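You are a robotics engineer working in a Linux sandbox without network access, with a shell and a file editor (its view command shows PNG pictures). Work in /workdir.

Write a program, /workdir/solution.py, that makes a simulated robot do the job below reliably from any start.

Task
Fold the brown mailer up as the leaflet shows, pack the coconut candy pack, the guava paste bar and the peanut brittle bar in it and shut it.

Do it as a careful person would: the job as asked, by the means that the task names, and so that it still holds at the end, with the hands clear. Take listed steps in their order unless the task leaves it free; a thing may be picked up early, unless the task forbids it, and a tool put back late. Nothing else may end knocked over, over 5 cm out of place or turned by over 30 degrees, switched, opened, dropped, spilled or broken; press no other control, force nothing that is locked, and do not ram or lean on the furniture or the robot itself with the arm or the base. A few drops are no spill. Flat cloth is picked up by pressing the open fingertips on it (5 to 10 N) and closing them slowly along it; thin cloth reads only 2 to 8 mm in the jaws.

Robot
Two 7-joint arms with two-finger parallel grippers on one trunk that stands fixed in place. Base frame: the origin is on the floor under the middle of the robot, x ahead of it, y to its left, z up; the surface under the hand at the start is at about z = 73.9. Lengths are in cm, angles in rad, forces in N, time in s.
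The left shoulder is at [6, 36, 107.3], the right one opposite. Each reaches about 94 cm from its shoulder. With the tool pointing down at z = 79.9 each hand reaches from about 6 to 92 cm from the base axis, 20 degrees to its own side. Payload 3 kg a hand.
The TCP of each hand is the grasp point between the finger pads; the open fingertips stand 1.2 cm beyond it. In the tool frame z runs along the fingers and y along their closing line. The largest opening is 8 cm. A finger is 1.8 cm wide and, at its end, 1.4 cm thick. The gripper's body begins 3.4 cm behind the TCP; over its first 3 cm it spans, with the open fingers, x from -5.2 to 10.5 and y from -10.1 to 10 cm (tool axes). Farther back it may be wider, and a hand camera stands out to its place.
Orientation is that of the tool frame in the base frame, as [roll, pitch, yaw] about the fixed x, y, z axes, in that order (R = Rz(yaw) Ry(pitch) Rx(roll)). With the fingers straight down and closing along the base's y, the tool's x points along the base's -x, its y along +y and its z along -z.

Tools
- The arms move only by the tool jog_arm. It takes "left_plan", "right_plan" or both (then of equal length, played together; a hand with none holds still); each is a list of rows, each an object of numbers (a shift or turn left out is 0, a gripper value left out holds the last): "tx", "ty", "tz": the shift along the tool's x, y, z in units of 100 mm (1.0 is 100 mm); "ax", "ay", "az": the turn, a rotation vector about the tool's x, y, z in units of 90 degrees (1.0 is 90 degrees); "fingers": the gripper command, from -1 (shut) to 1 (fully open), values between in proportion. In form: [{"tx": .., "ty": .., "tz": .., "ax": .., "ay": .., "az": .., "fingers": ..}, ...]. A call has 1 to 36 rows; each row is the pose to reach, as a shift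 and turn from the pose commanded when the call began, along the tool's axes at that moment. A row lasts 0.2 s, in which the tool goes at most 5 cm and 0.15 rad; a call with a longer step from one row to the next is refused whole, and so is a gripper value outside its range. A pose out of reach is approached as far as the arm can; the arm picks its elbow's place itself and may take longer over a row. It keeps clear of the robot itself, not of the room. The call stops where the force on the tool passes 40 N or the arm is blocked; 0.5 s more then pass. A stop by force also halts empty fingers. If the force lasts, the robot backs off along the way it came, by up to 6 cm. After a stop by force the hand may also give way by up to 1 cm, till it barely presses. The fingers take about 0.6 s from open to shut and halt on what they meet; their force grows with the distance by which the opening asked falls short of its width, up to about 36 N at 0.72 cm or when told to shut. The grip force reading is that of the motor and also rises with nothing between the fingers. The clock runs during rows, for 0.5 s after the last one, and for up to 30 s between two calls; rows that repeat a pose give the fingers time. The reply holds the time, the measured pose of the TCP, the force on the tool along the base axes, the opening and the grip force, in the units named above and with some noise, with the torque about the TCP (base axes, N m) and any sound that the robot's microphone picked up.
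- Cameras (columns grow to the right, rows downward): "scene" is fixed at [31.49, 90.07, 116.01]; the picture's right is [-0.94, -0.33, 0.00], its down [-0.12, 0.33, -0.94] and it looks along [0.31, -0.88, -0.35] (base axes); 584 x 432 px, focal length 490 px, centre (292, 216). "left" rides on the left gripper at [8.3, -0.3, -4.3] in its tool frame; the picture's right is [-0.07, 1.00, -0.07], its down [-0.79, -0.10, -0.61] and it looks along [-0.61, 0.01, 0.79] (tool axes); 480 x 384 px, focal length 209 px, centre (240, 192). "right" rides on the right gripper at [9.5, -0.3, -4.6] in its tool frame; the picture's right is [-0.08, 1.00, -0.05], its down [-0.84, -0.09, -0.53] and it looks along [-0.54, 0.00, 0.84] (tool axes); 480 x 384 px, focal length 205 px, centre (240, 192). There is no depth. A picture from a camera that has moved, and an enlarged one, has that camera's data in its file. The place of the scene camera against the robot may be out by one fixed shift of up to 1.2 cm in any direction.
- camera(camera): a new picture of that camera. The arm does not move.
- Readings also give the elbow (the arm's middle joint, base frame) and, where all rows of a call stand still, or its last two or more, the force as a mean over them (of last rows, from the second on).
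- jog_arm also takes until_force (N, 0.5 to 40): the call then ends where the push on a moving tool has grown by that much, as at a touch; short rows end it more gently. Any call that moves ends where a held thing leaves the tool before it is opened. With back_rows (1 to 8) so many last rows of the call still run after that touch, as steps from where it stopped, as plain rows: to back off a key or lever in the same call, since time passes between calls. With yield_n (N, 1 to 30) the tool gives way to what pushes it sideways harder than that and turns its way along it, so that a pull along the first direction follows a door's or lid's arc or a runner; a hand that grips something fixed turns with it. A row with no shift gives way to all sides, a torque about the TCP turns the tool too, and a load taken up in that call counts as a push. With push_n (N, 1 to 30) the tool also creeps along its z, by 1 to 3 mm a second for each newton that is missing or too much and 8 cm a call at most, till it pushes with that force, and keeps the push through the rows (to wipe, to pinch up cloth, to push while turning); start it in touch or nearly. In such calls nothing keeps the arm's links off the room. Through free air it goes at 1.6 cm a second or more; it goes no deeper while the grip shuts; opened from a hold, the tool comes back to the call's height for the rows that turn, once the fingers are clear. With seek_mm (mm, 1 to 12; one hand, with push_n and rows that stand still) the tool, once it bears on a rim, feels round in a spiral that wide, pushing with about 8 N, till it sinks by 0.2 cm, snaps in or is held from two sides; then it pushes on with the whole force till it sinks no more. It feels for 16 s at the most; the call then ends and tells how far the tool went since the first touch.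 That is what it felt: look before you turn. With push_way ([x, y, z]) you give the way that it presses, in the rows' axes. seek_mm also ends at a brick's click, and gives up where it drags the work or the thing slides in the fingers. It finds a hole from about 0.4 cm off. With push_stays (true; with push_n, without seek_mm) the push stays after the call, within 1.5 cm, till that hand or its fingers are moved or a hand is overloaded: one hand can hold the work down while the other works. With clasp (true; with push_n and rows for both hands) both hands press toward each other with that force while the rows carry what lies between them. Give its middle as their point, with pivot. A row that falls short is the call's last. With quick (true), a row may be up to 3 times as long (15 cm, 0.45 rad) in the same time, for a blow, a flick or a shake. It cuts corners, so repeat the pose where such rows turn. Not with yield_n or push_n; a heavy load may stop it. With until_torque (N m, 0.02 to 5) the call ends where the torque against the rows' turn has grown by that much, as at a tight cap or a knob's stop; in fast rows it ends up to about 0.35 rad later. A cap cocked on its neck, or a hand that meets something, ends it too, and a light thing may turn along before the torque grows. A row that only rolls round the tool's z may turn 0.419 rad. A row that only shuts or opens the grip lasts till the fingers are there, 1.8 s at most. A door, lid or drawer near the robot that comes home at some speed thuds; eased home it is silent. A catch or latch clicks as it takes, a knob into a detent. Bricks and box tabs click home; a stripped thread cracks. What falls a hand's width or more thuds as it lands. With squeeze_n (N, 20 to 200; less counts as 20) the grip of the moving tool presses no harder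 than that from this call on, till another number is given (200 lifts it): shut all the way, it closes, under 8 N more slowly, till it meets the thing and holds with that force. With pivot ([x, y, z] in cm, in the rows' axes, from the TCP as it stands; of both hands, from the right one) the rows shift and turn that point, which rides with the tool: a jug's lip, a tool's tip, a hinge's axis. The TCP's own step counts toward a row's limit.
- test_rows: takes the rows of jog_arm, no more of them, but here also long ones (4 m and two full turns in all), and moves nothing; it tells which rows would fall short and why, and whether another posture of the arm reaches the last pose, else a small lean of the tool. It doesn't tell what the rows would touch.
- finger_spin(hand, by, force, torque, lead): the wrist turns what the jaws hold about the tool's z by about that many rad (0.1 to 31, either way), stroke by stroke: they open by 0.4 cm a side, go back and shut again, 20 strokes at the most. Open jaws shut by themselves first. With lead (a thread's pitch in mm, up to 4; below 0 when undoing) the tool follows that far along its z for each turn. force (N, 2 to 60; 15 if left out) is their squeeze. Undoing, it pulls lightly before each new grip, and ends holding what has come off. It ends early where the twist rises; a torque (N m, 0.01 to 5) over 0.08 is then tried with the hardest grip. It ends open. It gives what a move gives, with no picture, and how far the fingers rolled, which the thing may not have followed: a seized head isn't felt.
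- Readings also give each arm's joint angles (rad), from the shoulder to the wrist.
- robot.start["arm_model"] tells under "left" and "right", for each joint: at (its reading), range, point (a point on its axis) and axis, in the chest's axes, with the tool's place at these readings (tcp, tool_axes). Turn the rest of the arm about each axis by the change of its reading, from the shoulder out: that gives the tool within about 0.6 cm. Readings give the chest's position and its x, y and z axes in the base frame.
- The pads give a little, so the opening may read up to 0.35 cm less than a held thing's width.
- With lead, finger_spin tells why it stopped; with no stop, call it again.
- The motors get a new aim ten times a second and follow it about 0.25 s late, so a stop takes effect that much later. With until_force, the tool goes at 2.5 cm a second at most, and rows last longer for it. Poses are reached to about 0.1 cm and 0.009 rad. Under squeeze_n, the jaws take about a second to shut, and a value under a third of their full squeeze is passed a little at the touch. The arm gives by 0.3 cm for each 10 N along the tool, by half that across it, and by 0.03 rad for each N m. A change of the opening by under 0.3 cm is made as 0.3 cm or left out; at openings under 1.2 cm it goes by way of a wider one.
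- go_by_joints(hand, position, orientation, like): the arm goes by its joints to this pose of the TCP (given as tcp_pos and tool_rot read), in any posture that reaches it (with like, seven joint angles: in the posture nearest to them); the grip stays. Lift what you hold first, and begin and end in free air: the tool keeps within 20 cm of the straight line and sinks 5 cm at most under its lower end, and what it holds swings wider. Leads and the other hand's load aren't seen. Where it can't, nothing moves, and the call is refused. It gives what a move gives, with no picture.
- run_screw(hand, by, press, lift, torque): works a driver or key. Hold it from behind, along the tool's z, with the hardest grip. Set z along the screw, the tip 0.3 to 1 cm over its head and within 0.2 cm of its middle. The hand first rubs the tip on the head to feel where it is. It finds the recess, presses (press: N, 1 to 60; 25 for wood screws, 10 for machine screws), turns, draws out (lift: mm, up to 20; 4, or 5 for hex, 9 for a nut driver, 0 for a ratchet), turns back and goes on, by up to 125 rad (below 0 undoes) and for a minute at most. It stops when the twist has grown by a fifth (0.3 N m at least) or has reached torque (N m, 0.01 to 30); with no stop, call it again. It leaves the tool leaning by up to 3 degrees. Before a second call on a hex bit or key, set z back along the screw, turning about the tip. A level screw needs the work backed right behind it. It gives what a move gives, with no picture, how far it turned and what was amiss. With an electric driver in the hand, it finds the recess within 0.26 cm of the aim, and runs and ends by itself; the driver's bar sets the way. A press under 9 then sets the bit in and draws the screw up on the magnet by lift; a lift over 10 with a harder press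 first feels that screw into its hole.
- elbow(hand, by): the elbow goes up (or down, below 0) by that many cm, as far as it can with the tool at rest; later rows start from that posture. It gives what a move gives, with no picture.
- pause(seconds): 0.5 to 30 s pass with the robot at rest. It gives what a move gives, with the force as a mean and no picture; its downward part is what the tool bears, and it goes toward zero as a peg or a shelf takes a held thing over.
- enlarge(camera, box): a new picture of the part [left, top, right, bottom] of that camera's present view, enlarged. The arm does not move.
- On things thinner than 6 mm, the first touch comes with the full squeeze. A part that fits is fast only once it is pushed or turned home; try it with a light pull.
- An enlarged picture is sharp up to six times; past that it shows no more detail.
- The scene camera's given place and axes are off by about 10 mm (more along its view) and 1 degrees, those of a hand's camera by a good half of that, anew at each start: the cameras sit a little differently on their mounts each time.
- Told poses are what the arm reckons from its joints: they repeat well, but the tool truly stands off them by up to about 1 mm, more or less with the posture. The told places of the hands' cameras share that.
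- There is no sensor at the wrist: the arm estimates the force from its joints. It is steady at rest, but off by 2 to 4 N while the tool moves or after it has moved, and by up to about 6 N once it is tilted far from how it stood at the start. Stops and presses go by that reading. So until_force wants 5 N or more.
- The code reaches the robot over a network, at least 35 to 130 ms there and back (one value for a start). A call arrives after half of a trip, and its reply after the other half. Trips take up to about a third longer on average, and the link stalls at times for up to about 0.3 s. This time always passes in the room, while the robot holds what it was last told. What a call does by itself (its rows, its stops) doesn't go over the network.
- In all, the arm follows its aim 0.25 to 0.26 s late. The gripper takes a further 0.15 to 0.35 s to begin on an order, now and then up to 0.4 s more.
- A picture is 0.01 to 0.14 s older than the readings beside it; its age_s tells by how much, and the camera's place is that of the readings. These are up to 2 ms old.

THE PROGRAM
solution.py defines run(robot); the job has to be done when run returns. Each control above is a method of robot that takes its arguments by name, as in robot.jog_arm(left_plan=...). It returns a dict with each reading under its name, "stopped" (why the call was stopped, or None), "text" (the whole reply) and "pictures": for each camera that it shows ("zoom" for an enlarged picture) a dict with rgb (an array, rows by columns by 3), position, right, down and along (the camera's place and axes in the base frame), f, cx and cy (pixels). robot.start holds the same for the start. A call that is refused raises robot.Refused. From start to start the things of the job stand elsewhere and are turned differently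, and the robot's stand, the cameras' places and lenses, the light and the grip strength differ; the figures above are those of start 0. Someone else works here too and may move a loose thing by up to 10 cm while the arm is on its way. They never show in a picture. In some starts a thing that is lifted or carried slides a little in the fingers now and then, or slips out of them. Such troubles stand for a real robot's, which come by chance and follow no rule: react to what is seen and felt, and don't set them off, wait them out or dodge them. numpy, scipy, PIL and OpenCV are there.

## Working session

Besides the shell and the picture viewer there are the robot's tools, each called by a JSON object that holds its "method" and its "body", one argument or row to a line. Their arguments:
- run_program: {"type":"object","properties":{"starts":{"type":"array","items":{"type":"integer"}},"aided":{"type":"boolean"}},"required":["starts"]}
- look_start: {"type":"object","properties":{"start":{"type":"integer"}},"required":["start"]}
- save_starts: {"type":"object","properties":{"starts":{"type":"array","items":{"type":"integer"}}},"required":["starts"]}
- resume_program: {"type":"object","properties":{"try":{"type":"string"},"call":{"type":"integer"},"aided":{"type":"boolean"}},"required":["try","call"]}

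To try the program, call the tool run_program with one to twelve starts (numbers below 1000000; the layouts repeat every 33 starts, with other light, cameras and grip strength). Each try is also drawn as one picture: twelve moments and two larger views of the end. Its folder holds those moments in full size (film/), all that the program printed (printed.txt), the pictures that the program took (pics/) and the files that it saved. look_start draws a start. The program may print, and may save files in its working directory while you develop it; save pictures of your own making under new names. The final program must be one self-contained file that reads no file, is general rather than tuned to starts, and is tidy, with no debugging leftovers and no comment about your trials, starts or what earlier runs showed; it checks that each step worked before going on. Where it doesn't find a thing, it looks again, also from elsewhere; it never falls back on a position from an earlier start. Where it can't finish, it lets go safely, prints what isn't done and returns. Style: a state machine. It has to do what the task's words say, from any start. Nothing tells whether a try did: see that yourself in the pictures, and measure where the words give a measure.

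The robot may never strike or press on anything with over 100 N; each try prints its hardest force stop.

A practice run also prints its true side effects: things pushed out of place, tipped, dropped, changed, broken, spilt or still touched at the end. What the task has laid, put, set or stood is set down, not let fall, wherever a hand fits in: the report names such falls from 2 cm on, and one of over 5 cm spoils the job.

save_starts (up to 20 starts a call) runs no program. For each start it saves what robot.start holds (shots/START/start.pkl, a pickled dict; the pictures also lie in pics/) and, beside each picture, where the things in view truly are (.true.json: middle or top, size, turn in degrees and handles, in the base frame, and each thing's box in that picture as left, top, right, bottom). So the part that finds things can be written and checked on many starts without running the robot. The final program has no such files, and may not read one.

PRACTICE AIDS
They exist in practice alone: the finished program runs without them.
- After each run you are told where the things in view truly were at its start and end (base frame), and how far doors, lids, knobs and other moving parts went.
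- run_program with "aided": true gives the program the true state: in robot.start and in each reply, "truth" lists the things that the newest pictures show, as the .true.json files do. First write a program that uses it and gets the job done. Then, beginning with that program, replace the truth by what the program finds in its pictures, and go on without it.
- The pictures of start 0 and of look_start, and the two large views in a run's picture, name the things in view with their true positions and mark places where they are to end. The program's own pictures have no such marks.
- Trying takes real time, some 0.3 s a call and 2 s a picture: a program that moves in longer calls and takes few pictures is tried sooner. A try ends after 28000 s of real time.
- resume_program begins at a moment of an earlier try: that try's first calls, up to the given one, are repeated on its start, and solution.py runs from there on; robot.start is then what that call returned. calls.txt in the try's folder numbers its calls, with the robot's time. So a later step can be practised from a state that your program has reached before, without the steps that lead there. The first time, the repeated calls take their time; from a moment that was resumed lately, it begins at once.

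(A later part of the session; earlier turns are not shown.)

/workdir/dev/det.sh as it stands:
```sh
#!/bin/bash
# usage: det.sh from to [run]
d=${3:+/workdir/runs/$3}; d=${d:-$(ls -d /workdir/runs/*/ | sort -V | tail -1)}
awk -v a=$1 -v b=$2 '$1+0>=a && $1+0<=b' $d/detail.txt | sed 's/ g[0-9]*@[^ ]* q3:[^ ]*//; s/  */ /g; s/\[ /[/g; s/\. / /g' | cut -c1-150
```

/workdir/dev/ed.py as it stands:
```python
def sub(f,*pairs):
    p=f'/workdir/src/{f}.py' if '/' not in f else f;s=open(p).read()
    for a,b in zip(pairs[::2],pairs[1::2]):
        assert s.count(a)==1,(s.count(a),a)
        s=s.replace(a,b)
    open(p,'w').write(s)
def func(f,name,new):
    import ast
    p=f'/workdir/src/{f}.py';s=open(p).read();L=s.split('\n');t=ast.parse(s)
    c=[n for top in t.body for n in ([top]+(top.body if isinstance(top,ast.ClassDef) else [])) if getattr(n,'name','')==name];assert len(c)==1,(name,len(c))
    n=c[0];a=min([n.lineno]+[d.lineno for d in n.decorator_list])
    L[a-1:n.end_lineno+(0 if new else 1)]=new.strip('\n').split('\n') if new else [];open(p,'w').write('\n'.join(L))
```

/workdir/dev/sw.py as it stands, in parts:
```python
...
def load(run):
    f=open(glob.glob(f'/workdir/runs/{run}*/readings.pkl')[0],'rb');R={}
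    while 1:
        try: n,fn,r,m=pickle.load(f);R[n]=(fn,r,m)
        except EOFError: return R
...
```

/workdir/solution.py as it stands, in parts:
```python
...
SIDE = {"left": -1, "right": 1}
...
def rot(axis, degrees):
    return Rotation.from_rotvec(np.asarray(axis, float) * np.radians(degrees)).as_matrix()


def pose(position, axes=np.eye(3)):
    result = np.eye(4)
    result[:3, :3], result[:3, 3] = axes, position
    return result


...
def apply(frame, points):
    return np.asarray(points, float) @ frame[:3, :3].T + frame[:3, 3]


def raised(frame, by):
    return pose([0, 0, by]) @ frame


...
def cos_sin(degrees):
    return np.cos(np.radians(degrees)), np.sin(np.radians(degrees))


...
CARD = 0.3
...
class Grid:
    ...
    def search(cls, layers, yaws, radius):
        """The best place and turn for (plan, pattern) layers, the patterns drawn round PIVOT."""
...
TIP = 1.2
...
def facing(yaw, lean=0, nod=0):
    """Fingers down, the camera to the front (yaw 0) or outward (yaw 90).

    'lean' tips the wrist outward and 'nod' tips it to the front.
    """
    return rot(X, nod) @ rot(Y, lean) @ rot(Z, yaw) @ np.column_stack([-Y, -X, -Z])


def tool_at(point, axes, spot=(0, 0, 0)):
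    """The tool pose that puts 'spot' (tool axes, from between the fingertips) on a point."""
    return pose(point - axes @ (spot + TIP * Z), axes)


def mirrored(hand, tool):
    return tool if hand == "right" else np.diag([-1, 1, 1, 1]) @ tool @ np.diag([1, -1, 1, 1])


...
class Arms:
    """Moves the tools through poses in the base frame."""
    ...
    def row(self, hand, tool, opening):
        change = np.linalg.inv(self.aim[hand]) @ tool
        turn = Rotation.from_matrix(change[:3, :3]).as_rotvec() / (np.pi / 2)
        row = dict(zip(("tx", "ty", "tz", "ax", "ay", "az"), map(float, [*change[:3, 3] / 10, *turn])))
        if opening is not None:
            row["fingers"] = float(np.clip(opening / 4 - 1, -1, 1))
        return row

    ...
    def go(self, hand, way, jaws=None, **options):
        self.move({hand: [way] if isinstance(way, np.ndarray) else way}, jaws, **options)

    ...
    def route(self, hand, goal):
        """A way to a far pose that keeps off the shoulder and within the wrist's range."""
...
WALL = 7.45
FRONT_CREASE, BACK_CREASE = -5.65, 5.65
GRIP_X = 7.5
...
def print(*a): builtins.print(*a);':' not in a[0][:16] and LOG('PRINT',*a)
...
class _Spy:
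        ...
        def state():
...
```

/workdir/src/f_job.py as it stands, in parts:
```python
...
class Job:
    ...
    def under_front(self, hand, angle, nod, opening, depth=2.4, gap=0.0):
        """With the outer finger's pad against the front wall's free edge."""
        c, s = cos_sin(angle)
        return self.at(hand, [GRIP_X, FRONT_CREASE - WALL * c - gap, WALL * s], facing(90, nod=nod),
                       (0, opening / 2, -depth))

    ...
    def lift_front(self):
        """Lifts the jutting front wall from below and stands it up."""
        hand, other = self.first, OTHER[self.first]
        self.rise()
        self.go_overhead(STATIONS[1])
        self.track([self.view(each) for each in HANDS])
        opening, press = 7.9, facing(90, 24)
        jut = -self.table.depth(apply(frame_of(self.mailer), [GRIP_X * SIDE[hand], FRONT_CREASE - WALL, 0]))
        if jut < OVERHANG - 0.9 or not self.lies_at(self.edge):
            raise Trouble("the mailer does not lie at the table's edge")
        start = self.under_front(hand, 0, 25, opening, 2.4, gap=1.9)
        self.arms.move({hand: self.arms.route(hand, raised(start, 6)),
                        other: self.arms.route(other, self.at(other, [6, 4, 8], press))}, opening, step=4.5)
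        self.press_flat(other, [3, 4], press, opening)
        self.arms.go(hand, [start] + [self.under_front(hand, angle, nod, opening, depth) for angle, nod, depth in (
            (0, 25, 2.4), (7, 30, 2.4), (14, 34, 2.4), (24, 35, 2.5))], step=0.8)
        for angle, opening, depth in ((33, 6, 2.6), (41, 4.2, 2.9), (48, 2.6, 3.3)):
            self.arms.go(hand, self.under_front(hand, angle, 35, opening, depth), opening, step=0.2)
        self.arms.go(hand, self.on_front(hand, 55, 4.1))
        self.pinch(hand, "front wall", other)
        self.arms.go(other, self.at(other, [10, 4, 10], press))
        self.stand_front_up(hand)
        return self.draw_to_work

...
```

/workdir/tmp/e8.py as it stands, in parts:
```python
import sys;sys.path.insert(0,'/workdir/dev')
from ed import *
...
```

```bash
cd /workdir && python3 dev/build.py final && cp solution.py tmp/sol_now.py && cat > tmp/w.py <<'EOF'
import sys; sys.path.insert(0,'/workdir/tmp')
from sol_now import *
np.set_printoptions(precision=2,suppress=True)
def uf(angle,nod,opening,depth=2.4,gap=0):
    c,s=cos_sin(angle)
    return tool_at([GRIP_X, FRONT_CREASE - WALL * c - gap, WALL * s], facing(90, nod=nod),(0, opening / 2, -depth))
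def show(name,P):
    print(name)
    for p in P:
        t=uf(*p); o=p[2]
        print('  ',p,'tcp',t[1:3,3],'w21',apply(t,-21*Z)[1:],'w12',apply(t,-12*Z)[1:],'outer tip',apply(t,[0,o/2,TIP])[1:],'inner tip',apply(t,[0,-o/2,TIP])[1:], 'body',apply(t,[0,10,-6.4])[1:])
show('old',[(0,14,7.9,1.3,1.2),(0,14,7.9,1.3),(6,21,7.9,1.7),(12,26,7.9,1.95),(24,33,7.9,2.5),(33,35,6,2.9),(41,35,4.2,3.2),(48,35,2.6,3.4)])
show('new',[(0,25,7.9,2.4,1.9),(0,25,7.9,2.4),(7,30,7.9,2.4),(14,34,7.9,2.4),(24,35,7.9,2.5),(33,35,6,2.6),(41,35,4.2,2.9),(48,35,2.6,3.3)])
c,s=cos_sin(55);t=tool_at([GRIP_X, FRONT_CREASE - 4.1 * c, CARD / 2 + 4.1 * s], facing(90, nod=35));print(apply(t,-21*Z))
EOF
python3 tmp/w.py; for s in 105 110 113; do bash dev/det.sh 78 90 125_start$s | grep lift_front | head -8; done; grep -n "lift_front" -A22 tmp/src_v7/f_job.py | sed -n '/def lift_front/,$p' | head -26
```

```text
old
   (0, 14, 7.9, 1.3, 1.2) tcp [-10.44   0.86] w21 [-15.52  21.23] w12 [-13.35  12.5 ] outer tip [-13.99  -1.26] inner tip [-6.32  0.65] body [-21.69   4.65]
   (0, 14, 7.9, 1.3) tcp [-9.24  0.86] w21 [-14.32  21.23] w12 [-12.15  12.5 ] outer tip [-12.79  -1.26] inner tip [-5.12  0.65] body [-20.49   4.65]
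   (6, 21, 7.9, 1.7) tcp [-9.19  1.73] w21 [-16.72  21.33] w12 [-13.49  12.93] outer tip [-12.45  -0.81] inner tip [-5.07  2.02] body [-20.82   4.12]
   (12, 26, 7.9, 1.95) tcp [-9.06  2.61] w21 [-18.26  21.48] w12 [-14.32  13.39] outer tip [-12.08  -0.2 ] inner tip [-4.98  3.26] body [-20.85   3.97]
   (24, 33, 7.9, 2.5) tcp [-8.44  4.09] w21 [-19.87  21.7 ] w12 [-14.97  14.16] outer tip [-11.09   0.93] inner tip [-4.47  5.24] body [-20.31   4.01]
   (33, 35, 6, 2.9) tcp [-8.47  4.39] w21 [-20.51  21.59] w12 [-15.35  14.22] outer tip [-10.23   1.68] inner tip [-5.32  5.12] body [-20.33   3.89]
   (41, 35, 4.2, 3.2) tcp [-8.41  4.45] w21 [-20.45  21.66] w12 [-15.29  14.28] outer tip [-9.44  2.27] inner tip [-6.    4.68] body [-20.27   3.96]
   (48, 35, 2.6, 3.4) tcp [-8.31  4.48] w21 [-20.35  21.68] w12 [-15.19  14.31] outer tip [-8.68  2.75] inner tip [-6.56  4.24] body [-20.17   3.99]
new
   (0, 25, 7.9, 2.4, 1.9) tcp [-10.91   0.58] w21 [-19.79  19.61] w12 [-15.98  11.46] outer tip [-13.99  -2.18] inner tip [-6.83  1.16] body [-22.68   2.16]
   (0, 25, 7.9, 2.4) tcp [-9.01  0.58] w21 [-17.89  19.61] w12 [-14.08  11.46] outer tip [-12.09  -2.18] inner tip [-4.93  1.16] body [-20.78   2.16]
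   (7, 30, 7.9, 2.4) tcp [-9.02  1.84] w21 [-19.52  20.03] w12 [-15.02  12.24] outer tip [-11.84  -1.17] inner tip [-5.    2.78] body [-20.88   2.39]
   (14, 34, 7.9, 2.4) tcp [-8.93  3.02] w21 [-20.68  20.43] w12 [-15.64  12.96] outer tip [-11.54  -0.19] inner tip [-4.99  4.23] body [-20.8    2.73]
   (24, 35, 7.9, 2.5) tcp [-8.47  4.23] w21 [-20.52  21.43] w12 [-15.36  14.06] outer tip [-11.02   0.98] inner tip [-4.55  5.51] body [-20.34   3.74]
   (33, 35, 6, 2.6) tcp [-8.64  4.63] w21 [-20.68  21.83] w12 [-15.52  14.46] outer tip [-10.41   1.93] inner tip [-5.49  5.37] body [-20.5    4.14]
   (41, 35, 4.2, 2.9) tcp [-8.58  4.7 ] w21 [-20.62  21.9 ] w12 [-15.46  14.53] outer tip [-9.61  2.51] inner tip [-6.17  4.92] body [-20.44   4.21]
   (48, 35, 2.6, 3.3) tcp [-8.37  4.56] w21 [-20.41  21.76] w12 [-15.25  14.39] outer tip [-8.74  2.83] inner tip [-6.61  4.32] body [-20.23   4.07]
[  7.5  -20.74  21.69]
81 lift_front L[-7.5 -10.5 -0.1]F[0 1 1]w7.98 rF[1 3 25] [0.01 -0.17 -0.1 0.0]
82 lift_front L[-7.5 -10.5 -0.1]F[0 1 1]w7.98 rF[1 3 26] [0.01 -0.17 -0.1 0.0]
83 lift_front L[-7.5 -10.5 -0.1]F[0 1 1]w7.98 rF[2 3 26] [0.01 -0.17 -0.1 0.0]
84 lift_front L[-7.5 -10.5 -0.1]F[0 1 1]w7.98 rF[2 3 25] [0.01 -0.17 -0.1 0.0]
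81 lift_front L[-7.4 -10.3 0.1]F[1 0 1]w8.0 rF[1 -3 20] [-0.02 0.02 -0.1 -0.1]
82 lift_front L[-7.5 -10.4 -0 ]F[1 0 0]w8.0 rF[1 -3 20] [-0.02 0.02 -0.1 -0.1]
83 lift_front L[-7.5 -10.3 -0.1]F[1 0 0]w8.0 rF[1 -3 20] [-0.02 0.02 -0.1 -0.1]
84 lift_front L[-7.5 -10.3 -0 ]F[0 0 0]w8.0 rF[1 -3 20] [-0.02 0.02 -0.1 -0.1]
81 lift_front L[-7.6 -10.5 5.5]F[0 0 2]w7.96 R[5.9 4 8 ]F[1 1 1]w7.98 [0.06 -0.04 -0.0 0.0]
87 lift_front L[-7.5 -10.5 0.9]F[0 1 1]w7.96 rF[2 -3 19] [0.06 -0.04 -0.0 0.0]
88 lift_front L[-7.5 -10.5 0.9]F[0 1 1]w7.96 rF[2 -3 18] [0.06 -0.04 -0.0 0.0]
89 lift_front L[-7.5 -10.5 0.9]F[0 1 1]w7.96 rF[2 -3 18] [0.06 -0.04 -0.0 0.0]
90 lift_front L[-7.5 -10.5 0.9]F[0 1 1]w7.96 rF[2 -3 18] [0.06 -0.04 -0.0 0.0]
521:    def lift_front(self):
522-        """Lifts the jutting front wall from below and stands it up."""
523-        hand, other = self.first, OTHER[self.first]
524-        self.rise()
525-        self.go_overhead(STATIONS[1])
526-        self.track([self.view(each) for each in HANDS])
527-        opening, press = 7.9, facing(90, 24)
528-        jut = -self.table.depth(apply(frame_of(self.mailer), [GRIP_X * SIDE[hand], FRONT_CREASE - WALL, 0]))
529-        if jut < OVERHANG - 0.9 or not self.lies_at(self.edge):
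530-            raise Trouble("the mailer does not lie at the table's edge")
531-        start = self.under_front(hand, 0, 14, opening, 1.3, gap=1.2)
532-        self.arms.move({hand: self.arms.route(hand, raised(start, 6)),
533-                        other: self.arms.route(other, self.at(other, [6, 4, 8], press))}, opening, step=4.5)
534-        self.press_flat(other, [3, 4], press, opening)
535-        self.arms.go(hand, [start] + [self.under_front(hand, angle, nod, opening, depth) for angle, nod, depth in (
536-            (0, 14, 1.3), (6, 21, 1.7), (12, 26, 1.95), (24, 33, 2.5))], step=0.8)
537-        for angle, opening, depth in ((33, 6, 2.9), (41, 4.2, 3.2), (48, 2.6, 3.4)):
538-            self.arms.go(hand, self.under_front(hand, angle, 35, opening, depth), opening, step=0.2)
539-        self.arms.go(hand, self.on_front(hand, 55, 4.1))
540-        self.pinch(hand, "front wall", other)
541-        self.arms.go(other, self.at(other, [10, 4, 10], press))
542-        self.stand_front_up(hand)
543-        return self.draw_to_work
```

```bash
cd /workdir && cat > tmp/probe_body.py <<'EOF'

def run(robot):
    arms=Arms(robot)
    out=open('log.txt','w')
    for hand,ys in (('left',(4,8,12)),('right',(-4,))):
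      for y in ys:
        def uf(x0,angle,nod,opening,depth=2.4,gap=0,z0=73.9):
            c,s=cos_sin(angle)
            F=pose([x0,y+GRIP_X*SIDE[hand],z0],rot(Z,-90))
            return F@mirrored(hand,tool_at([GRIP_X, FRONT_CREASE - WALL * c - gap, WALL * s], facing(90, nod=nod),(0, opening / 2, -depth)))
        arms.go(hand,arms.route(hand,raised(uf(40,0,14,7.9,1.3,1.2),14)),8)
        for z0 in (72.9,74.9):
          for p in [(0,14,7.9,1.3,1.2),(0,25,7.9,2.4,1.9),(0,25,7.9,2.4,0),(0,20,7.9,2.2,0),(7,30,7.9,2.4,0),(14,34,7.9,2.4,0),(24,35,7.9,2.5,0),(33,35,6,2.6,0),(12,26,7.9,1.95,0)]:
            xs=np.arange(37,30,-.25)
            r=robot.test_rows(**{hand+'_plan':[arms.row(hand,uf(x,*p,z0=z0),8) for x in xs]})
            m=re.search(r'rows? (\d+)',r['text'])
            print(hand,y,z0,p,'first short at',xs[int(m[1])-1] if m else None,r['text'][:110].replace('\n',' ') if p[1]==14 else '',file=out,flush=True)
      arms.go(hand,arms.route(hand,pose([45,-30*SIDE[hand],105],facing(90))),8)
EOF
cat tmp/sol_now.py tmp/probe_body.py > solution.py; grep -h "^work" runs/12[0-5]*/log.txt runs/11[0-9]*/log.txt 2>/dev/null | awk '{print}' | sed 's/.*\] \[//' | sort -n | uniq | head -30
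```

```text
 32.64  -5.5  -90.  ] left
 34.52  -5.5  -90.  ] left
 34.78  -3.5  -90.  ] left
 34.89  -3.5  -90.  ] left
 34.98  -3.5  -90.  ] left
 35.07  -3.5  -90.  ] left
 35.32  -4.77 -86.  ] left
 35.37  -4.77 -86.  ] left
 36.61  -6.77 -86.  ] left
 36.67 -18.01 -82.  ] left
 36.82  -2.77 -86.  ] left
 36.83  -2.77 -86.  ] left
 37.99  -3.22 -78.  ] right
 38.68 -16.01 -82.  ] left
 38.85  -2.01 -82.  ] left
 39.31  -9.5  -90.  ] left
 39.34  -9.5  -90.  ] left
 39.38  -9.5  -90.  ] left
 39.56  -1.5  -90.  ] left
 39.59  -1.5  -90.  ] left
 39.78  -7.5  -90.  ] left
 39.81   1.5  -90.  ] right
 39.82   1.5  -90.  ] right
 39.89  -7.5  -90.  ] left
 40.28 -14.77 -86.  ] left
 41.   -1.5 -90. ] left
 41.17  -2.77 -86.  ] left
 42.48  -1.5  -90.  ] left
 43.    -8.77 -86.  ] left
 43.01  -8.77 -86.  ] left
```

{"method": "run_program", "body": {
  "starts": [105]
}}

```text
start 105: the program ran to its end; ended at 21 s after 78 calls; force stops 0; side effects: none; picture: runs/126_start105/film.png
truly, at the start (base frame, cm): brown mailer middle [41.4, -2.8, 74.3], turned -110.0 degrees; coconut candy pack middle [46.5, 42.3, 75.0]; brown mailer inside top [41.8, -3.0, 74.5], turned -110.0 degrees; guava paste bar middle [44.9, -30.5, 75.0], turned -99.0 degrees; peanut brittle bar middle [66.4, -28.1, 75.0], turned 175.0 degrees; brown mailer right lid wing middle [54.8, -20.0, 74.3], turned to 0.0 degrees (shut 90.0, open 0.0); brown mailer right back ear middle [45.9, -17.3, 74.3], turned to 0.0 degrees (shut 90.0, open 0.0); brown mailer lid middle [58.9, -9.3, 74.3], turned to -0.0 degrees (shut 90.0, open 0.0); brown mailer back wall middle [50.2, -6.1, 74.3], turned to -0.0 degrees (shut 90.0, open 0.0); brown mailer tuck flap middle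 [67.2, -12.4, 74.3], turned to -0.0 degrees (shut 90.0, open 0.0); brown mailer right outer wall middle [36.7, -15.6, 74.3], turned to -0.0 degrees (shut 90.0, open 0.0); brown mailer right wall top middle [35.3, -19.4, 74.3], turned to 0.0 degrees (shut 90.0, open 0.0); brown mailer right inner wall middle [33.9, -23.2, 74.3], turned to 0.0 degrees (shut 90.0, open 0.0); brown mailer left inner wall middle [48.9, 17.5, 74.3], turned to 0.0 degrees (shut 90.0, open 0.0); leaflet middle [80.6, 20.7, 87.4], turned -89.0 degrees; brown mailer left wall top middle [47.5, 13.8, 74.3], turned to 0.0 degrees (shut 90.0, open 0.0)
truly, at the end (base frame, cm): brown mailer middle [41.4, -2.8, 74.3], turned -110.0 degrees; coconut candy pack middle [46.5, 42.3, 75.0]; brown mailer inside top [41.8, -3.0, 74.5], turned -110.0 degrees; guava paste bar middle [44.9, -30.5, 75.0], turned -99.0 degrees; peanut brittle bar middle [66.4, -28.1, 75.0], turned 175.0 degrees; brown mailer right back ear middle [45.9, -17.3, 74.3], turned to 0.0 degrees (shut 90.0, open 0.0); brown mailer left inner wall middle [48.9, 17.5, 74.3], turned to 0.0 degrees (shut 90.0, open 0.0); brown mailer right inner wall middle [33.9, -23.2, 74.3], turned to 0.0 degrees (shut 90.0, open 0.0); brown mailer right lid wing middle [54.8, -20.0, 74.3], turned to 0.0 degrees (shut 90.0, open 0.0); brown mailer right wall top middle [35.3, -19.4, 74.3], turned to 0.0 degrees (shut 90.0, open 0.0); brown mailer left wall top middle [47.5, 13.8, 74.3], turned to 0.0 degrees (shut 90.0, open 0.0); brown mailer right outer wall middle [36.7, -15.6, 74.3], turned to -0.0 degrees (shut 90.0, open 0.0); brown mailer left front ear middle [36.9, 11.7, 74.3], turned to -0.0 degrees (shut 90.0, open 0.0); brown mailer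 left outer wall middle [46.1, 9.9, 74.3], turned to -0.0 degrees (shut 90.0, open 0.0); brown mailer back wall middle [50.2, -6.1, 74.3], turned to -0.0 degrees (shut 90.0, open 0.0); brown mailer lid middle [58.9, -9.3, 74.3], turned to -0.0 degrees (shut 90.0, open 0.0)
truly, parts that move: brown mailer right lid wing turns from 90 (shut) to 0 (open) degrees: 0 at the start, 0 to 0 on the way, 0 at the end; brown mailer right back ear turns from 90 (shut) to 0 (open) degrees: 0 at the start, 0 to 0 on the way, 0 at the end; brown mailer lid turns from 90 (shut) to 0 (open) degrees: -0 at the start, -0 to -0 on the way, -0 at the end; brown mailer back wall turns from 90 (shut) to 0 (open) degrees: -0 at the start, -0 to -0 on the way, -0 at the end; brown mailer tuck flap turns from 90 (shut) to 0 (open) degrees: -0 at the start, -0 to -0 on the way, -0 at the end; brown mailer right outer wall turns from 90 (shut) to 0 (open) degrees: -0 at the start, -0 to -0 on the way, -0 at the end; brown mailer right wall top turns from 90 (shut) to 0 (open) degrees: 0 at the start, 0 to 0 on the way, 0 at the end; brown mailer right inner wall turns from 90 (shut) to 0 (open) degrees: 0 at the start, 0 to 0 on the way, 0 at the end
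```

```bash
cd /workdir && cut -c1-170 runs/126_start105/log.txt | head -56; grep -l "32.64" runs/*/log.txt
```

```text
left 4 72.9 (0, 14, 7.9, 1.3, 1.2) first short at 33.25 left hand would fall short: row 16, 17, 18, 19, 20, 21, 22, 23, 24, 25, 26, 27, 28 (row 16: the arm would meet
left 4 72.9 (0, 25, 7.9, 2.4, 1.9) first short at 37.0 
left 4 72.9 (0, 25, 7.9, 2.4, 0) first short at 36.5 
left 4 72.9 (0, 20, 7.9, 2.2, 0) first short at 36.0 
left 4 72.9 (7, 30, 7.9, 2.4, 0) first short at 36.25 
left 4 72.9 (14, 34, 7.9, 2.4, 0) first short at 36.0 
left 4 72.9 (24, 35, 7.9, 2.5, 0) first short at None 
left 4 72.9 (33, 35, 6, 2.6, 0) first short at None 
left 4 72.9 (12, 26, 7.9, 1.95, 0) first short at 31.25 
left 4 74.9 (0, 14, 7.9, 1.3, 1.2) first short at 31.75 left hand would fall short: row 22, 23, 24, 25, 26, 27, 28 (row 22: the arm would meet the robot's body; short
left 4 74.9 (0, 25, 7.9, 2.4, 1.9) first short at 33.0 
left 4 74.9 (0, 25, 7.9, 2.4, 0) first short at 31.25 
left 4 74.9 (0, 20, 7.9, 2.2, 0) first short at 30.75 
left 4 74.9 (7, 30, 7.9, 2.4, 0) first short at None 
left 4 74.9 (14, 34, 7.9, 2.4, 0) first short at None 
left 4 74.9 (24, 35, 7.9, 2.5, 0) first short at None 
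left 4 74.9 (33, 35, 6, 2.6, 0) first short at None 
left 4 74.9 (12, 26, 7.9, 1.95, 0) first short at None 
left 8 72.9 (0, 14, 7.9, 1.3, 1.2) first short at 33.25 left hand would fall short: row 16, 17, 18, 19, 20, 21, 22, 23, 24, 25, 26, 27, 28 (row 16: the arm would meet
left 8 72.9 (0, 25, 7.9, 2.4, 1.9) first short at 37.0 
left 8 72.9 (0, 25, 7.9, 2.4, 0) first short at 36.5 
left 8 72.9 (0, 20, 7.9, 2.2, 0) first short at 36.0 
left 8 72.9 (7, 30, 7.9, 2.4, 0) first short at 36.25 
left 8 72.9 (14, 34, 7.9, 2.4, 0) first short at 36.0 
left 8 72.9 (24, 35, 7.9, 2.5, 0) first short at None 
left 8 72.9 (33, 35, 6, 2.6, 0) first short at None 
left 8 72.9 (12, 26, 7.9, 1.95, 0) first short at 31.25 
left 8 74.9 (0, 14, 7.9, 1.3, 1.2) first short at 31.75 left hand would fall short: row 22, 23, 24, 25, 26, 27, 28 (row 22: the arm would meet the robot's body; short
left 8 74.9 (0, 25, 7.9, 2.4, 1.9) first short at 33.0 
left 8 74.9 (0, 25, 7.9, 2.4, 0) first short at 31.25 
left 8 74.9 (0, 20, 7.9, 2.2, 0) first short at 30.75 
left 8 74.9 (7, 30, 7.9, 2.4, 0) first short at None 
left 8 74.9 (14, 34, 7.9, 2.4, 0) first short at None 
left 8 74.9 (24, 35, 7.9, 2.5, 0) first short at None 
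left 8 74.9 (33, 35, 6, 2.6, 0) first short at None 
left 8 74.9 (12, 26, 7.9, 1.95, 0) first short at None 
left 12 72.9 (0, 14, 7.9, 1.3, 1.2) first short at 33.25 left hand would fall short: row 16, 17, 18, 19, 20, 21, 22, 23, 24, 25, 26, 27, 28 (row 16: the arm would meet
left 12 72.9 (0, 25, 7.9, 2.4, 1.9) first short at 37.0 
left 12 72.9 (0, 25, 7.9, 2.4, 0) first short at 36.5 
left 12 72.9 (0, 20, 7.9, 2.2, 0) first short at 36.0 
left 12 72.9 (7, 30, 7.9, 2.4, 0) first short at 36.25 
left 12 72.9 (14, 34, 7.9, 2.4, 0) first short at 36.0 
left 12 72.9 (24, 35, 7.9, 2.5, 0) first short at None 
left 12 72.9 (33, 35, 6, 2.6, 0) first short at None 
left 12 72.9 (12, 26, 7.9, 1.95, 0) first short at 31.25 
left 12 74.9 (0, 14, 7.9, 1.3, 1.2) first short at 31.75 left hand would fall short: row 22, 23, 24, 25, 26, 27, 28 (row 22: the arm would meet the robot's body; short
left 12 74.9 (0, 25, 7.9, 2.4, 1.9) first short at 33.0 
left 12 74.9 (0, 25, 7.9, 2.4, 0) first short at 31.25 
left 12 74.9 (0, 20, 7.9, 2.2, 0) first short at 30.75 
left 12 74.9 (7, 30, 7.9, 2.4, 0) first short at None 
left 12 74.9 (14, 34, 7.9, 2.4, 0) first short at None 
left 12 74.9 (24, 35, 7.9, 2.5, 0) first short at None 
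left 12 74.9 (33, 35, 6, 2.6, 0) first short at None 
left 12 74.9 (12, 26, 7.9, 1.95, 0) first short at None 
right -4 72.9 (0, 14, 7.9, 1.3, 1.2) first short at 33.0 right hand would fall short: row 17, 18, 19, 20, 21, 22, 23, 24, 25, 26, 27, 28 (row 17: the arm would meet th
right -4 72.9 (0, 25, 7.9, 2.4, 1.9) first short at 37.0 
runs/118_start84/log.txt
```

```bash
cd /workdir && cat > tmp/zs.py <<'EOF'
import glob,pickle,re,collections
R=collections.defaultdict(dict)
for d in glob.glob('runs/1[12]*_start*'):
    s=int(d.split('start')[1])
    fs=sorted(glob.glob(d+'/state*.pkl'),key=lambda f:int(re.findall(r'state(\d+)',f)[0]))
    for f in fs[2:3]:
        try: st=pickle.load(open(f,'rb'))
        except Exception as e: continue
        if st.get('edge'): e=st['edge'];R[s%33][s]=f"{s}: z{e['z']:.1f} x{e['x']:.1f} y{e['y']:.0f} {e['yaw']} {st['first'][0]}"
for k in sorted(R): print(k,' | '.join(R[k].values()))
EOF
python3 tmp/zs.py
python3 - <<'EOF'
import re
s=open('/workdir/tmp/probe_body.py').read()
s=re.sub(r'for p in \[.*\]:','for p in [(0,12,7.9,1.0,1.0),(0,16,7.9,1.6,0),(4,20,7.9,1.7,0),(9,24,7.9,1.8,0),(15,30,7.9,1.85,0),(20,33,7.9,2.0,0),(25,35,7.9,2.4,0),(33,35,6,2.7,0),(48,35,2.6,3.3,0)]:',s)
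s=s.replace("(4,8,12)","(2,)").replace("(72.9,74.9)","(72.7,73.2,73.9)")
open('/workdir/tmp/probe_body.py','w').write(s)
EOF
cat tmp/sol_now.py tmp/probe_body.py > solution.py
```

```text
0 66: z73.9 x42.5 y-1 -90 l
1 67: z73.8 x45.8 y-1 -90 l
2 101: z73.9 x44.2 y-0 -90 r | 68: z74.0 x44.0 y-0 -90 r
3 69: z74.7 x45.8 y-13 -78 l
4 70: z73.7 x48.6 y-1 -90 l
5 104: z74.9 x38.7 y-16 -82 l
6 105: z74.2 x35.1 y-3 -90 l
7 73: z73.4 x46.9 y-0 -90 r
8 107: z74.3 x39.9 y-7 -90 l | 74: z74.3 x39.8 y-7 -90 l
9 75: z73.5 x47.3 y-3 -86 l
10 76: z75.0 x34.5 y-5 -90 l
11 110: z74.1 x35.3 y-5 -86 l | 77: z74.1 x35.4 y-5 -86 l
12 78: z73.7 x44.3 y-1 -90 l
13 79: z73.7 x40.3 y-15 -86 l
14 80: z73.3 x36.8 y-3 -86 l | 113: z73.3 x36.8 y-3 -86 l
15 81: z74.5 x43.0 y-9 -86 l | 114: z74.5 x43.0 y-9 -86 l
16 82: z73.3 x36.6 y-7 -86 l
17 83: z74.3 x48.4 y-1 -90 l | 116: z74.3 x48.3 y-1 -90 l
18 84: z74.5 x32.6 y-5 -90 l
19 85: z74.5 x52.2 y4 -98 r
20 86: z73.2 x36.7 y-18 -82 l
21 87: z74.4 x48.5 y-0 -90 r
22 88: z74.1 x46.4 y-1 -90 l
23 122: z73.2 x39.3 y-9 -90 l | 89: z73.2 x39.4 y-9 -90 l
24 90: z74.4 x41.0 y-1 -90 l
25 91: z74.8 x39.6 y-1 -90 l
27 93: z73.1 x46.5 y-3 -86 l
28 94: z73.6 x41.2 y-3 -86 l
29 128: z74.9 x34.8 y-3 -90 l | 95: z74.9 x34.9 y-3 -90 l
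30 96: z74.9 x39.8 y2 -90 r
31 97: z74.6 x47.2 y-1 -90 l
32 98: z74.5 x45.1 y-1 -90 l
```

{"method": "run_program", "body": {
  "starts": [84],
  "aided": true
}}

```text
start 84: the program ran to its end; ended at 17 s after 58 calls; force stops 0; side effects: none; picture: runs/127_start84/film.png
truly, at the start (base frame, cm): brown mailer middle [52.1, -16.3, 74.6], turned 5.0 degrees; coconut candy pack middle [62.3, -42.7, 75.3]; brown mailer inside top [52.0, -15.9, 74.7], turned 5.0 degrees; guava paste bar middle [36.8, 29.1, 75.2], turned -102.0 degrees; peanut brittle bar middle [45.7, -46.9, 75.3], turned 146.0 degrees; brown mailer lid middle [50.4, 2.3, 74.6], turned to -0.0 degrees (shut 90.0, open 0.0); brown mailer tuck flap middle [49.6, 11.1, 74.6], turned to -0.0 degrees (shut 90.0, open 0.0); brown mailer left lid wing middle [39.0, 1.2, 74.6], turned to 0.0 degrees (shut 90.0, open 0.0); brown mailer back wall middle [51.2, -6.9, 74.6], turned to -0.0 degrees (shut 90.0, open 0.0); brown mailer right lid wing middle [61.9, 3.3, 74.6], turned to 0.0 degrees (shut 90.0, open 0.0); brown mailer left back ear middle [39.3, -8.1, 74.6], turned to 0.0 degrees (shut 90.0, open 0.0); brown mailer right back ear middle [63.2, -6.0, 74.6], turned to 0.0 degrees (shut 90.0, open 0.0); brown mailer front wall middle [52.9, -25.6, 74.6], turned to 0.0 degrees (shut 90.0, open 0.0); brown mailer left front ear middle [40.9, -26.6, 74.6], turned to -0.0 degrees (shut 90.0, open 0.0); brown mailer right front ear middle [64.9, -24.4, 74.6], turned to -0.0 degrees (shut 90.0, open 0.0); brown mailer left outer wall middle [38.5, -17.5, 74.6], turned to -0.0 degrees (shut 90.0, open 0.0)
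truly, at the end (base frame, cm): brown mailer middle [52.1, -16.3, 74.6], turned 5.0 degrees; coconut candy pack middle [62.3, -42.7, 75.3]; brown mailer inside top [52.0, -15.9, 74.7], turned 5.0 degrees; guava paste bar middle [36.8, 29.1, 75.2], turned -102.0 degrees; peanut brittle bar middle [45.7, -46.9, 75.3], turned 146.0 degrees; brown mailer left front ear middle [40.9, -26.6, 74.6], turned to -0.0 degrees (shut 90.0, open 0.0); brown mailer front wall middle [52.9, -25.6, 74.6], turned to 0.0 degrees (shut 90.0, open 0.0); brown mailer left outer wall middle [38.5, -17.5, 74.6], turned to -0.0 degrees (shut 90.0, open 0.0); brown mailer left wall top middle [34.4, -17.8, 74.6], turned to 0.0 degrees (shut 90.0, open 0.0); brown mailer left inner wall middle [30.4, -18.2, 74.6], turned to 0.0 degrees (shut 90.0, open 0.0); brown mailer tuck flap middle [49.6, 11.1, 74.6], turned to -0.0 degrees (shut 90.0, open 0.0); brown mailer right front ear middle [64.9, -24.4, 74.6], turned to -0.0 degrees (shut 90.0, open 0.0); leaflet middle [75.1, 38.8, 87.7], turned -74.0 degrees; brown mailer left back ear middle [39.3, -8.1, 74.6], turned to 0.0 degrees (shut 90.0, open 0.0); brown mailer back wall middle [51.2, -6.9, 74.6], turned to -0.0 degrees (shut 90.0, open 0.0); brown mailer right outer wall middle [65.6, -15.1, 74.6], turned to -0.0 degrees (shut 90.0, open 0.0)
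truly, parts that move: brown mailer lid turns from 90 (shut) to 0 (open) degrees: -0 at the start, -0 to -0 on the way, -0 at the end; brown mailer tuck flap turns from 90 (shut) to 0 (open) degrees: -0 at the start, -0 to -0 on the way, -0 at the end; brown mailer left lid wing turns from 90 (shut) to 0 (open) degrees: 0 at the start, 0 to 0 on the way, 0 at the end; brown mailer back wall turns from 90 (shut) to 0 (open) degrees: -0 at the start, -0 to -0 on the way, -0 at the end; brown mailer right lid wing turns from 90 (shut) to 0 (open) degrees: 0 at the start, 0 to 0 on the way, 0 at the end; brown mailer left back ear turns from 90 (shut) to 0 (open) degrees: 0 at the start, 0 to 0 on the way, 0 at the end; brown mailer right back ear turns from 90 (shut) to 0 (open) degrees: 0 at the start, 0 to 0 on the way, 0 at the end; brown mailer front wall turns from 90 (shut) to 0 (open) degrees: 0 at the start, 0 to 0 on the way, 0 at the end
```

```bash
cd /workdir && cut -c1-70 runs/127_start84/log.txt | grep -v None
```

```text
left 2 72.7 (0, 12, 7.9, 1.0, 1.0) first short at 32.75 
left 2 72.7 (0, 16, 7.9, 1.6, 0) first short at 35.0 
left 2 72.7 (4, 20, 7.9, 1.7, 0) first short at 35.25 
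left 2 72.7 (9, 24, 7.9, 1.8, 0) first short at 34.75 
left 2 72.7 (15, 30, 7.9, 1.85, 0) first short at 31.0 
left 2 73.2 (0, 12, 7.9, 1.0, 1.0) first short at 32.25 
left 2 73.2 (0, 16, 7.9, 1.6, 0) first short at 32.0 
left 2 73.2 (4, 20, 7.9, 1.7, 0) first short at 31.75 
left 2 73.2 (9, 24, 7.9, 1.8, 0) first short at 31.0 
left 2 73.9 (0, 12, 7.9, 1.0, 1.0) first short at 31.75 
left 2 73.9 (0, 16, 7.9, 1.6, 0) first short at 31.25 
left 2 73.9 (4, 20, 7.9, 1.7, 0) first short at 30.75 
left 2 73.9 (9, 24, 7.9, 1.8, 0) first short at 30.25 
right -4 72.7 (0, 12, 7.9, 1.0, 1.0) first short at 33.0 
right -4 72.7 (0, 16, 7.9, 1.6, 0) first short at 35.25 
right -4 72.7 (4, 20, 7.9, 1.7, 0) first short at 35.5 
right -4 72.7 (9, 24, 7.9, 1.8, 0) first short at 34.75 
right -4 72.7 (15, 30, 7.9, 1.85, 0) first short at 31.0 
right -4 72.7 (20, 33, 7.9, 2.0, 0) first short at 30.25 
right -4 73.2 (0, 12, 7.9, 1.0, 1.0) first short at 32.5 
right -4 73.2 (0, 16, 7.9, 1.6, 0) first short at 32.0 
right -4 73.2 (4, 20, 7.9, 1.7, 0) first short at 32.0 
right -4 73.2 (9, 24, 7.9, 1.8, 0) first short at 31.25 
right -4 73.2 (15, 30, 7.9, 1.85, 0) first short at 30.25 
right -4 73.9 (0, 12, 7.9, 1.0, 1.0) first short at 31.75 
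right -4 73.9 (0, 16, 7.9, 1.6, 0) first short at 31.5 
right -4 73.9 (4, 20, 7.9, 1.7, 0) first short at 31.0 
right -4 73.9 (9, 24, 7.9, 1.8, 0) first short at 30.5 
```

```bash
cd /workdir && python3 - <<'EOF'
import sys; sys.path.insert(0,'/workdir/dev')
from ed import *
sub('f_job','self.under_front(hand, 0, 25, opening, 2.4, gap=1.9)','self.under_front(hand, 0, 12, opening, 1, gap=1.1)')
sub('f_job','(0, 25, 2.4), (7, 30, 2.4), (14, 34, 2.4), (24, 35, 2.5))], step=0.8)','(0, 16, 1.6), (4, 20, 1.7), (9, 24, 1.8), (15, 30, 1.85), (20, 33, 2), (25, 35, 2.4))], step=0.8)')
sub('f_job','((33, 6, 2.6), (41, 4.2, 2.9), (48, 2.6, 3.3))','((33, 6, 2.7), (41, 4.2, 3), (48, 2.6, 3.3))')
EOF
bash dev/det.sh 116 128 125_start101; echo; bash dev/det.sh 383 402 125_start104; echo; bash dev/det.sh 434 452 125_start104
```

```text
116 press_flat L[-21.2 -0 0.5]F[2 1 0]w6.01 rF[1 -2 1] [-0.03 -0.05 0.0 0.1]
117 press_flat L[-21.2 -0 0.5]F[2 -3 20]w6.01 rF[0 -2 0] [-0.03 -0.05 0.0 0.1]
118 let_go lF[2 -3 20] R[7.3 -5.8 4.3]F[2 -2 -1]w7.99 FW=56 [-0.03 0.04 0.0 0.1]
119 crease_back lF[2 -3 19] R[17.9 -3.1 18.9]F[1 1 0]w7.99 [-0.03 0.03 0.0 0.1]
120 crease_back lF[2 -3 19] R[2.1 19.5 18.8]F[2 -1 -1]w0.0 FW=51 [-0.02 0.02 0.0 -0.0]
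121 crease_back lF[1 -2 19] R[2 0.7 7.1]F[1 2 0]w0.0 BW=130 lid=3 [-0.02 0.05 0.0 0.1]
122 crease_back lF[2 2 -1] R[1.9 1.9 5.8]F[-1 1 -1]w0.0 BW=133 lid=1 [0.03 0.42 0.0 0.4]
123 crease_back L[-21.3 0 0.5]F[-3 -4 23]w6.01 rF[0 2 -1] [0.06 0.33 0.0 0.3]
124 crease_back lF[0 -2 22] R[2.1 2.2 5.2]F[0 2 0]w0.0 BW=134 [0.11 0.53 0.0 0.7]
125 crease_back lF[0 -2 22] R[2.1 0.7 3.5]F[7 4 30]w0.0 BW=152 LBE=-37 RBE=-37 [0.11 0.41 0.0 0.3]
126 crease_back lF[0 -2 22] rF[3 2 8] BW=161 FW=46 LBE=-72 RBE=-72 [0.10 0.38 0.0 0.2]
127 crease_back lF[0 -3 23] R[2.1 8.6 22.8]F[1 1 -1]w0.0 BW=98 LBE=-38 RBE=-38 [0.12 0.36 0.0 0.3]
128 crease_back lF[-1 -2 22] R[20 3 29.]F[1 1 -3]w0.0 [0.11 0.35 0.0 0.2]

383 fold_wing lF[-1 0 1] R[22 -1 17.]F[1 2 1]w4.99 [0.04 0.09 0.0 0.2]
384 fold_wing lF[-1 0 0] R[13.2 10.4 11.7]F[-2 4 5]w4.99 [0.05 0.08 0.0 0.2]
385 pinch lF[0 1 -1] R[13.2 10.4 11.7]F[-1 3 5]w1.3 [0.05 0.04 0.0 0.4]
386 pinch lF[-1 1 0] R[13.2 10.4 11.7]F[-1 4 5]w0.29 RLW=4 [0.05 0.04 0.0 0.4]
387 fold_wing lF[-3 1 0] R[7.6 8 14.9]F[1 0 -2]w0.29 lid=-54 RLW=105 [0.11 -0.01 0.0 -0.1]
388 fold_wing lF[-3 1 0] rF[1 -1 -2] FW=90 [0.08 -0.02 0.0 -0.3]
389 fold_wing lF[-1 1 0] R[11 8.2 14.6]F[-2 4 0]w0.29 RLW=60 [0.05 0.04 0.0 -0.1]
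390 let_go lF[-2 0 0] R[11 8.2 14.6]F[-1 3 2]w4.98 lid=-50 RLW=58 [0.04 0.03 0.0 0.4]
391 fold_wing lF[-2 -1 3] R[13.6 11.3 10.9]F[-2 3 6]w4.98 [0.05 0.08 0.0 0.2]
392 fold_wing lF[-3 1 0] R[5.6 9.5 13.3]F[1 4 5]w4.99 coc=[39.5,-11.0,76.0]t gua=[39.5,-10.7,77.8]t3 RLW=126 [-0.05 0.19 0.0 1.3]
393 fold_wing lF[-3 2 -1] R[5.6 9.9 12.8]F[0 3 6]w3.62 lid=-53 RLW=135 [-0.03 0.20 0.0 0.9]
394 fold_wing lF[-2 2 -1] R[5.6 10.3 12.2]F[-1 3 5]w2.43 RLW=147 [-0.03 0.20 0.0 0.9]
395 fold_wing lF[-3 1 -1] R[5.6 10.7 11.8]F[-1 5 5]w1.23 RLW=164 [-0.01 0.10 0.0 0.5]
396 fold_wing lF[-4 -1 5] rF[-1 4 4] [-0.01 0.10 0.0 0.5]
397 fold_wing lF[-1 1 0] R[5.7 10 12.6]F[-1 5 5]w3.44 RLW=137 [0.01 0.09 0.0 0.3]
398 fold_wing lF[-2 1 -1] R[22 -2.9 17 ]F[0 0 0]w3.42 [0.02 0.09 0.0 0.2]
399 look lF[-2 0 1] R[18 -2.9 21 ]F[1 1 2]w8.0 [0.04 0.09 0.0 0.2]
401 let_go lF[-1 0 -1] R[18 -3.2 21 ]F[1 1 2]w8.0 [0.09 0.01 0.0 -0.2]
402 withdraw lF[-1 1 -1] R[18.1 -3.2 27 ]F[0 -1 2]w8.0 [0.09 0.01 0.0 -0.2]

435 let_go lF[-2 1 0] R[18 -3 21.]F[2 1 0]w7.97 [0.10 -0.01 0.0 -0.2]
436 withdraw lF[-2 0 -1] R[18.1 -3 27 ]F[0 0 1]w7.97 [0.10 -0.01 0.0 -0.2]
437 recover lF[-2 0 -1] R[28.1 -3 24 ]F[0 0 0]w7.97 [0.10 -0.01 0.0 -0.2]
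438 lower_base L[-6.4 -5.7 5.1]F[-2 0 -1]w0.29 rF[0 1 0] [0.10 -0.01 0.0 -0.2]
439 look lF[-2 1 -1] R[18 -3 21.]F[1 -1 2]w7.97 [0.10 -0.01 0.0 -0.2]
441 fold_wing lF[-2 1 0] R[22 -1 16.9]F[0 1 0]w4.98 RLW=100 [0.10 -0.00 0.0 -0.0]
442 fold_wing lF[-3 0 0] R[13.6 11 11.2]F[-1 5 4]w4.98 [0.14 -0.01 0.0 -0.0]
443 fold_wing lF[-3 1 0] R[5.6 9 13.5]F[-1 5 6]w4.98 RLW=128 [0.10 0.01 0.0 0.0]
444 fold_wing lF[-3 1 0] R[5.6 9.5 13 ]F[-1 5 6]w3.58 RLW=138 [0.10 0.01 0.0 0.0]
445 fold_wing lF[-3 0 0] R[5.6 9.9 12.5]F[-1 3 4]w2.4 RLW=149 [0.10 0.01 0.0 0.0]
446 fold_wing lF[-2 0 0] R[5.6 10.2 12.1]F[-1 4 4]w1.18 RLW=165 [0.10 -0.00 0.0 -0.0]
447 fold_wing lF[-3 1 0] rF[-1 4 4] [0.10 -0.00 0.0 -0.0]
448 fold_wing lF[-3 1 0] R[5.6 9.5 12.9]F[-1 6 4]w3.41 RLW=138 [0.10 0.01 0.0 0.0]
449 fold_wing lF[-2 1 -1] R[22 -3 17.]F[0 0 0]w3.39 [0.10 -0.00 0.0 -0.0]
450 look lF[-1 2 0] R[17.9 -3 21 ]F[0 0 0]w7.98 RLW=100 [0.10 -0.00 0.0 -0.0]
452 let_go L[-6.4 -5.7 5.1]F[-1 1 0]w2.99 rF[0 0 0] [0.10 -0.00 0.0 0.0]
```

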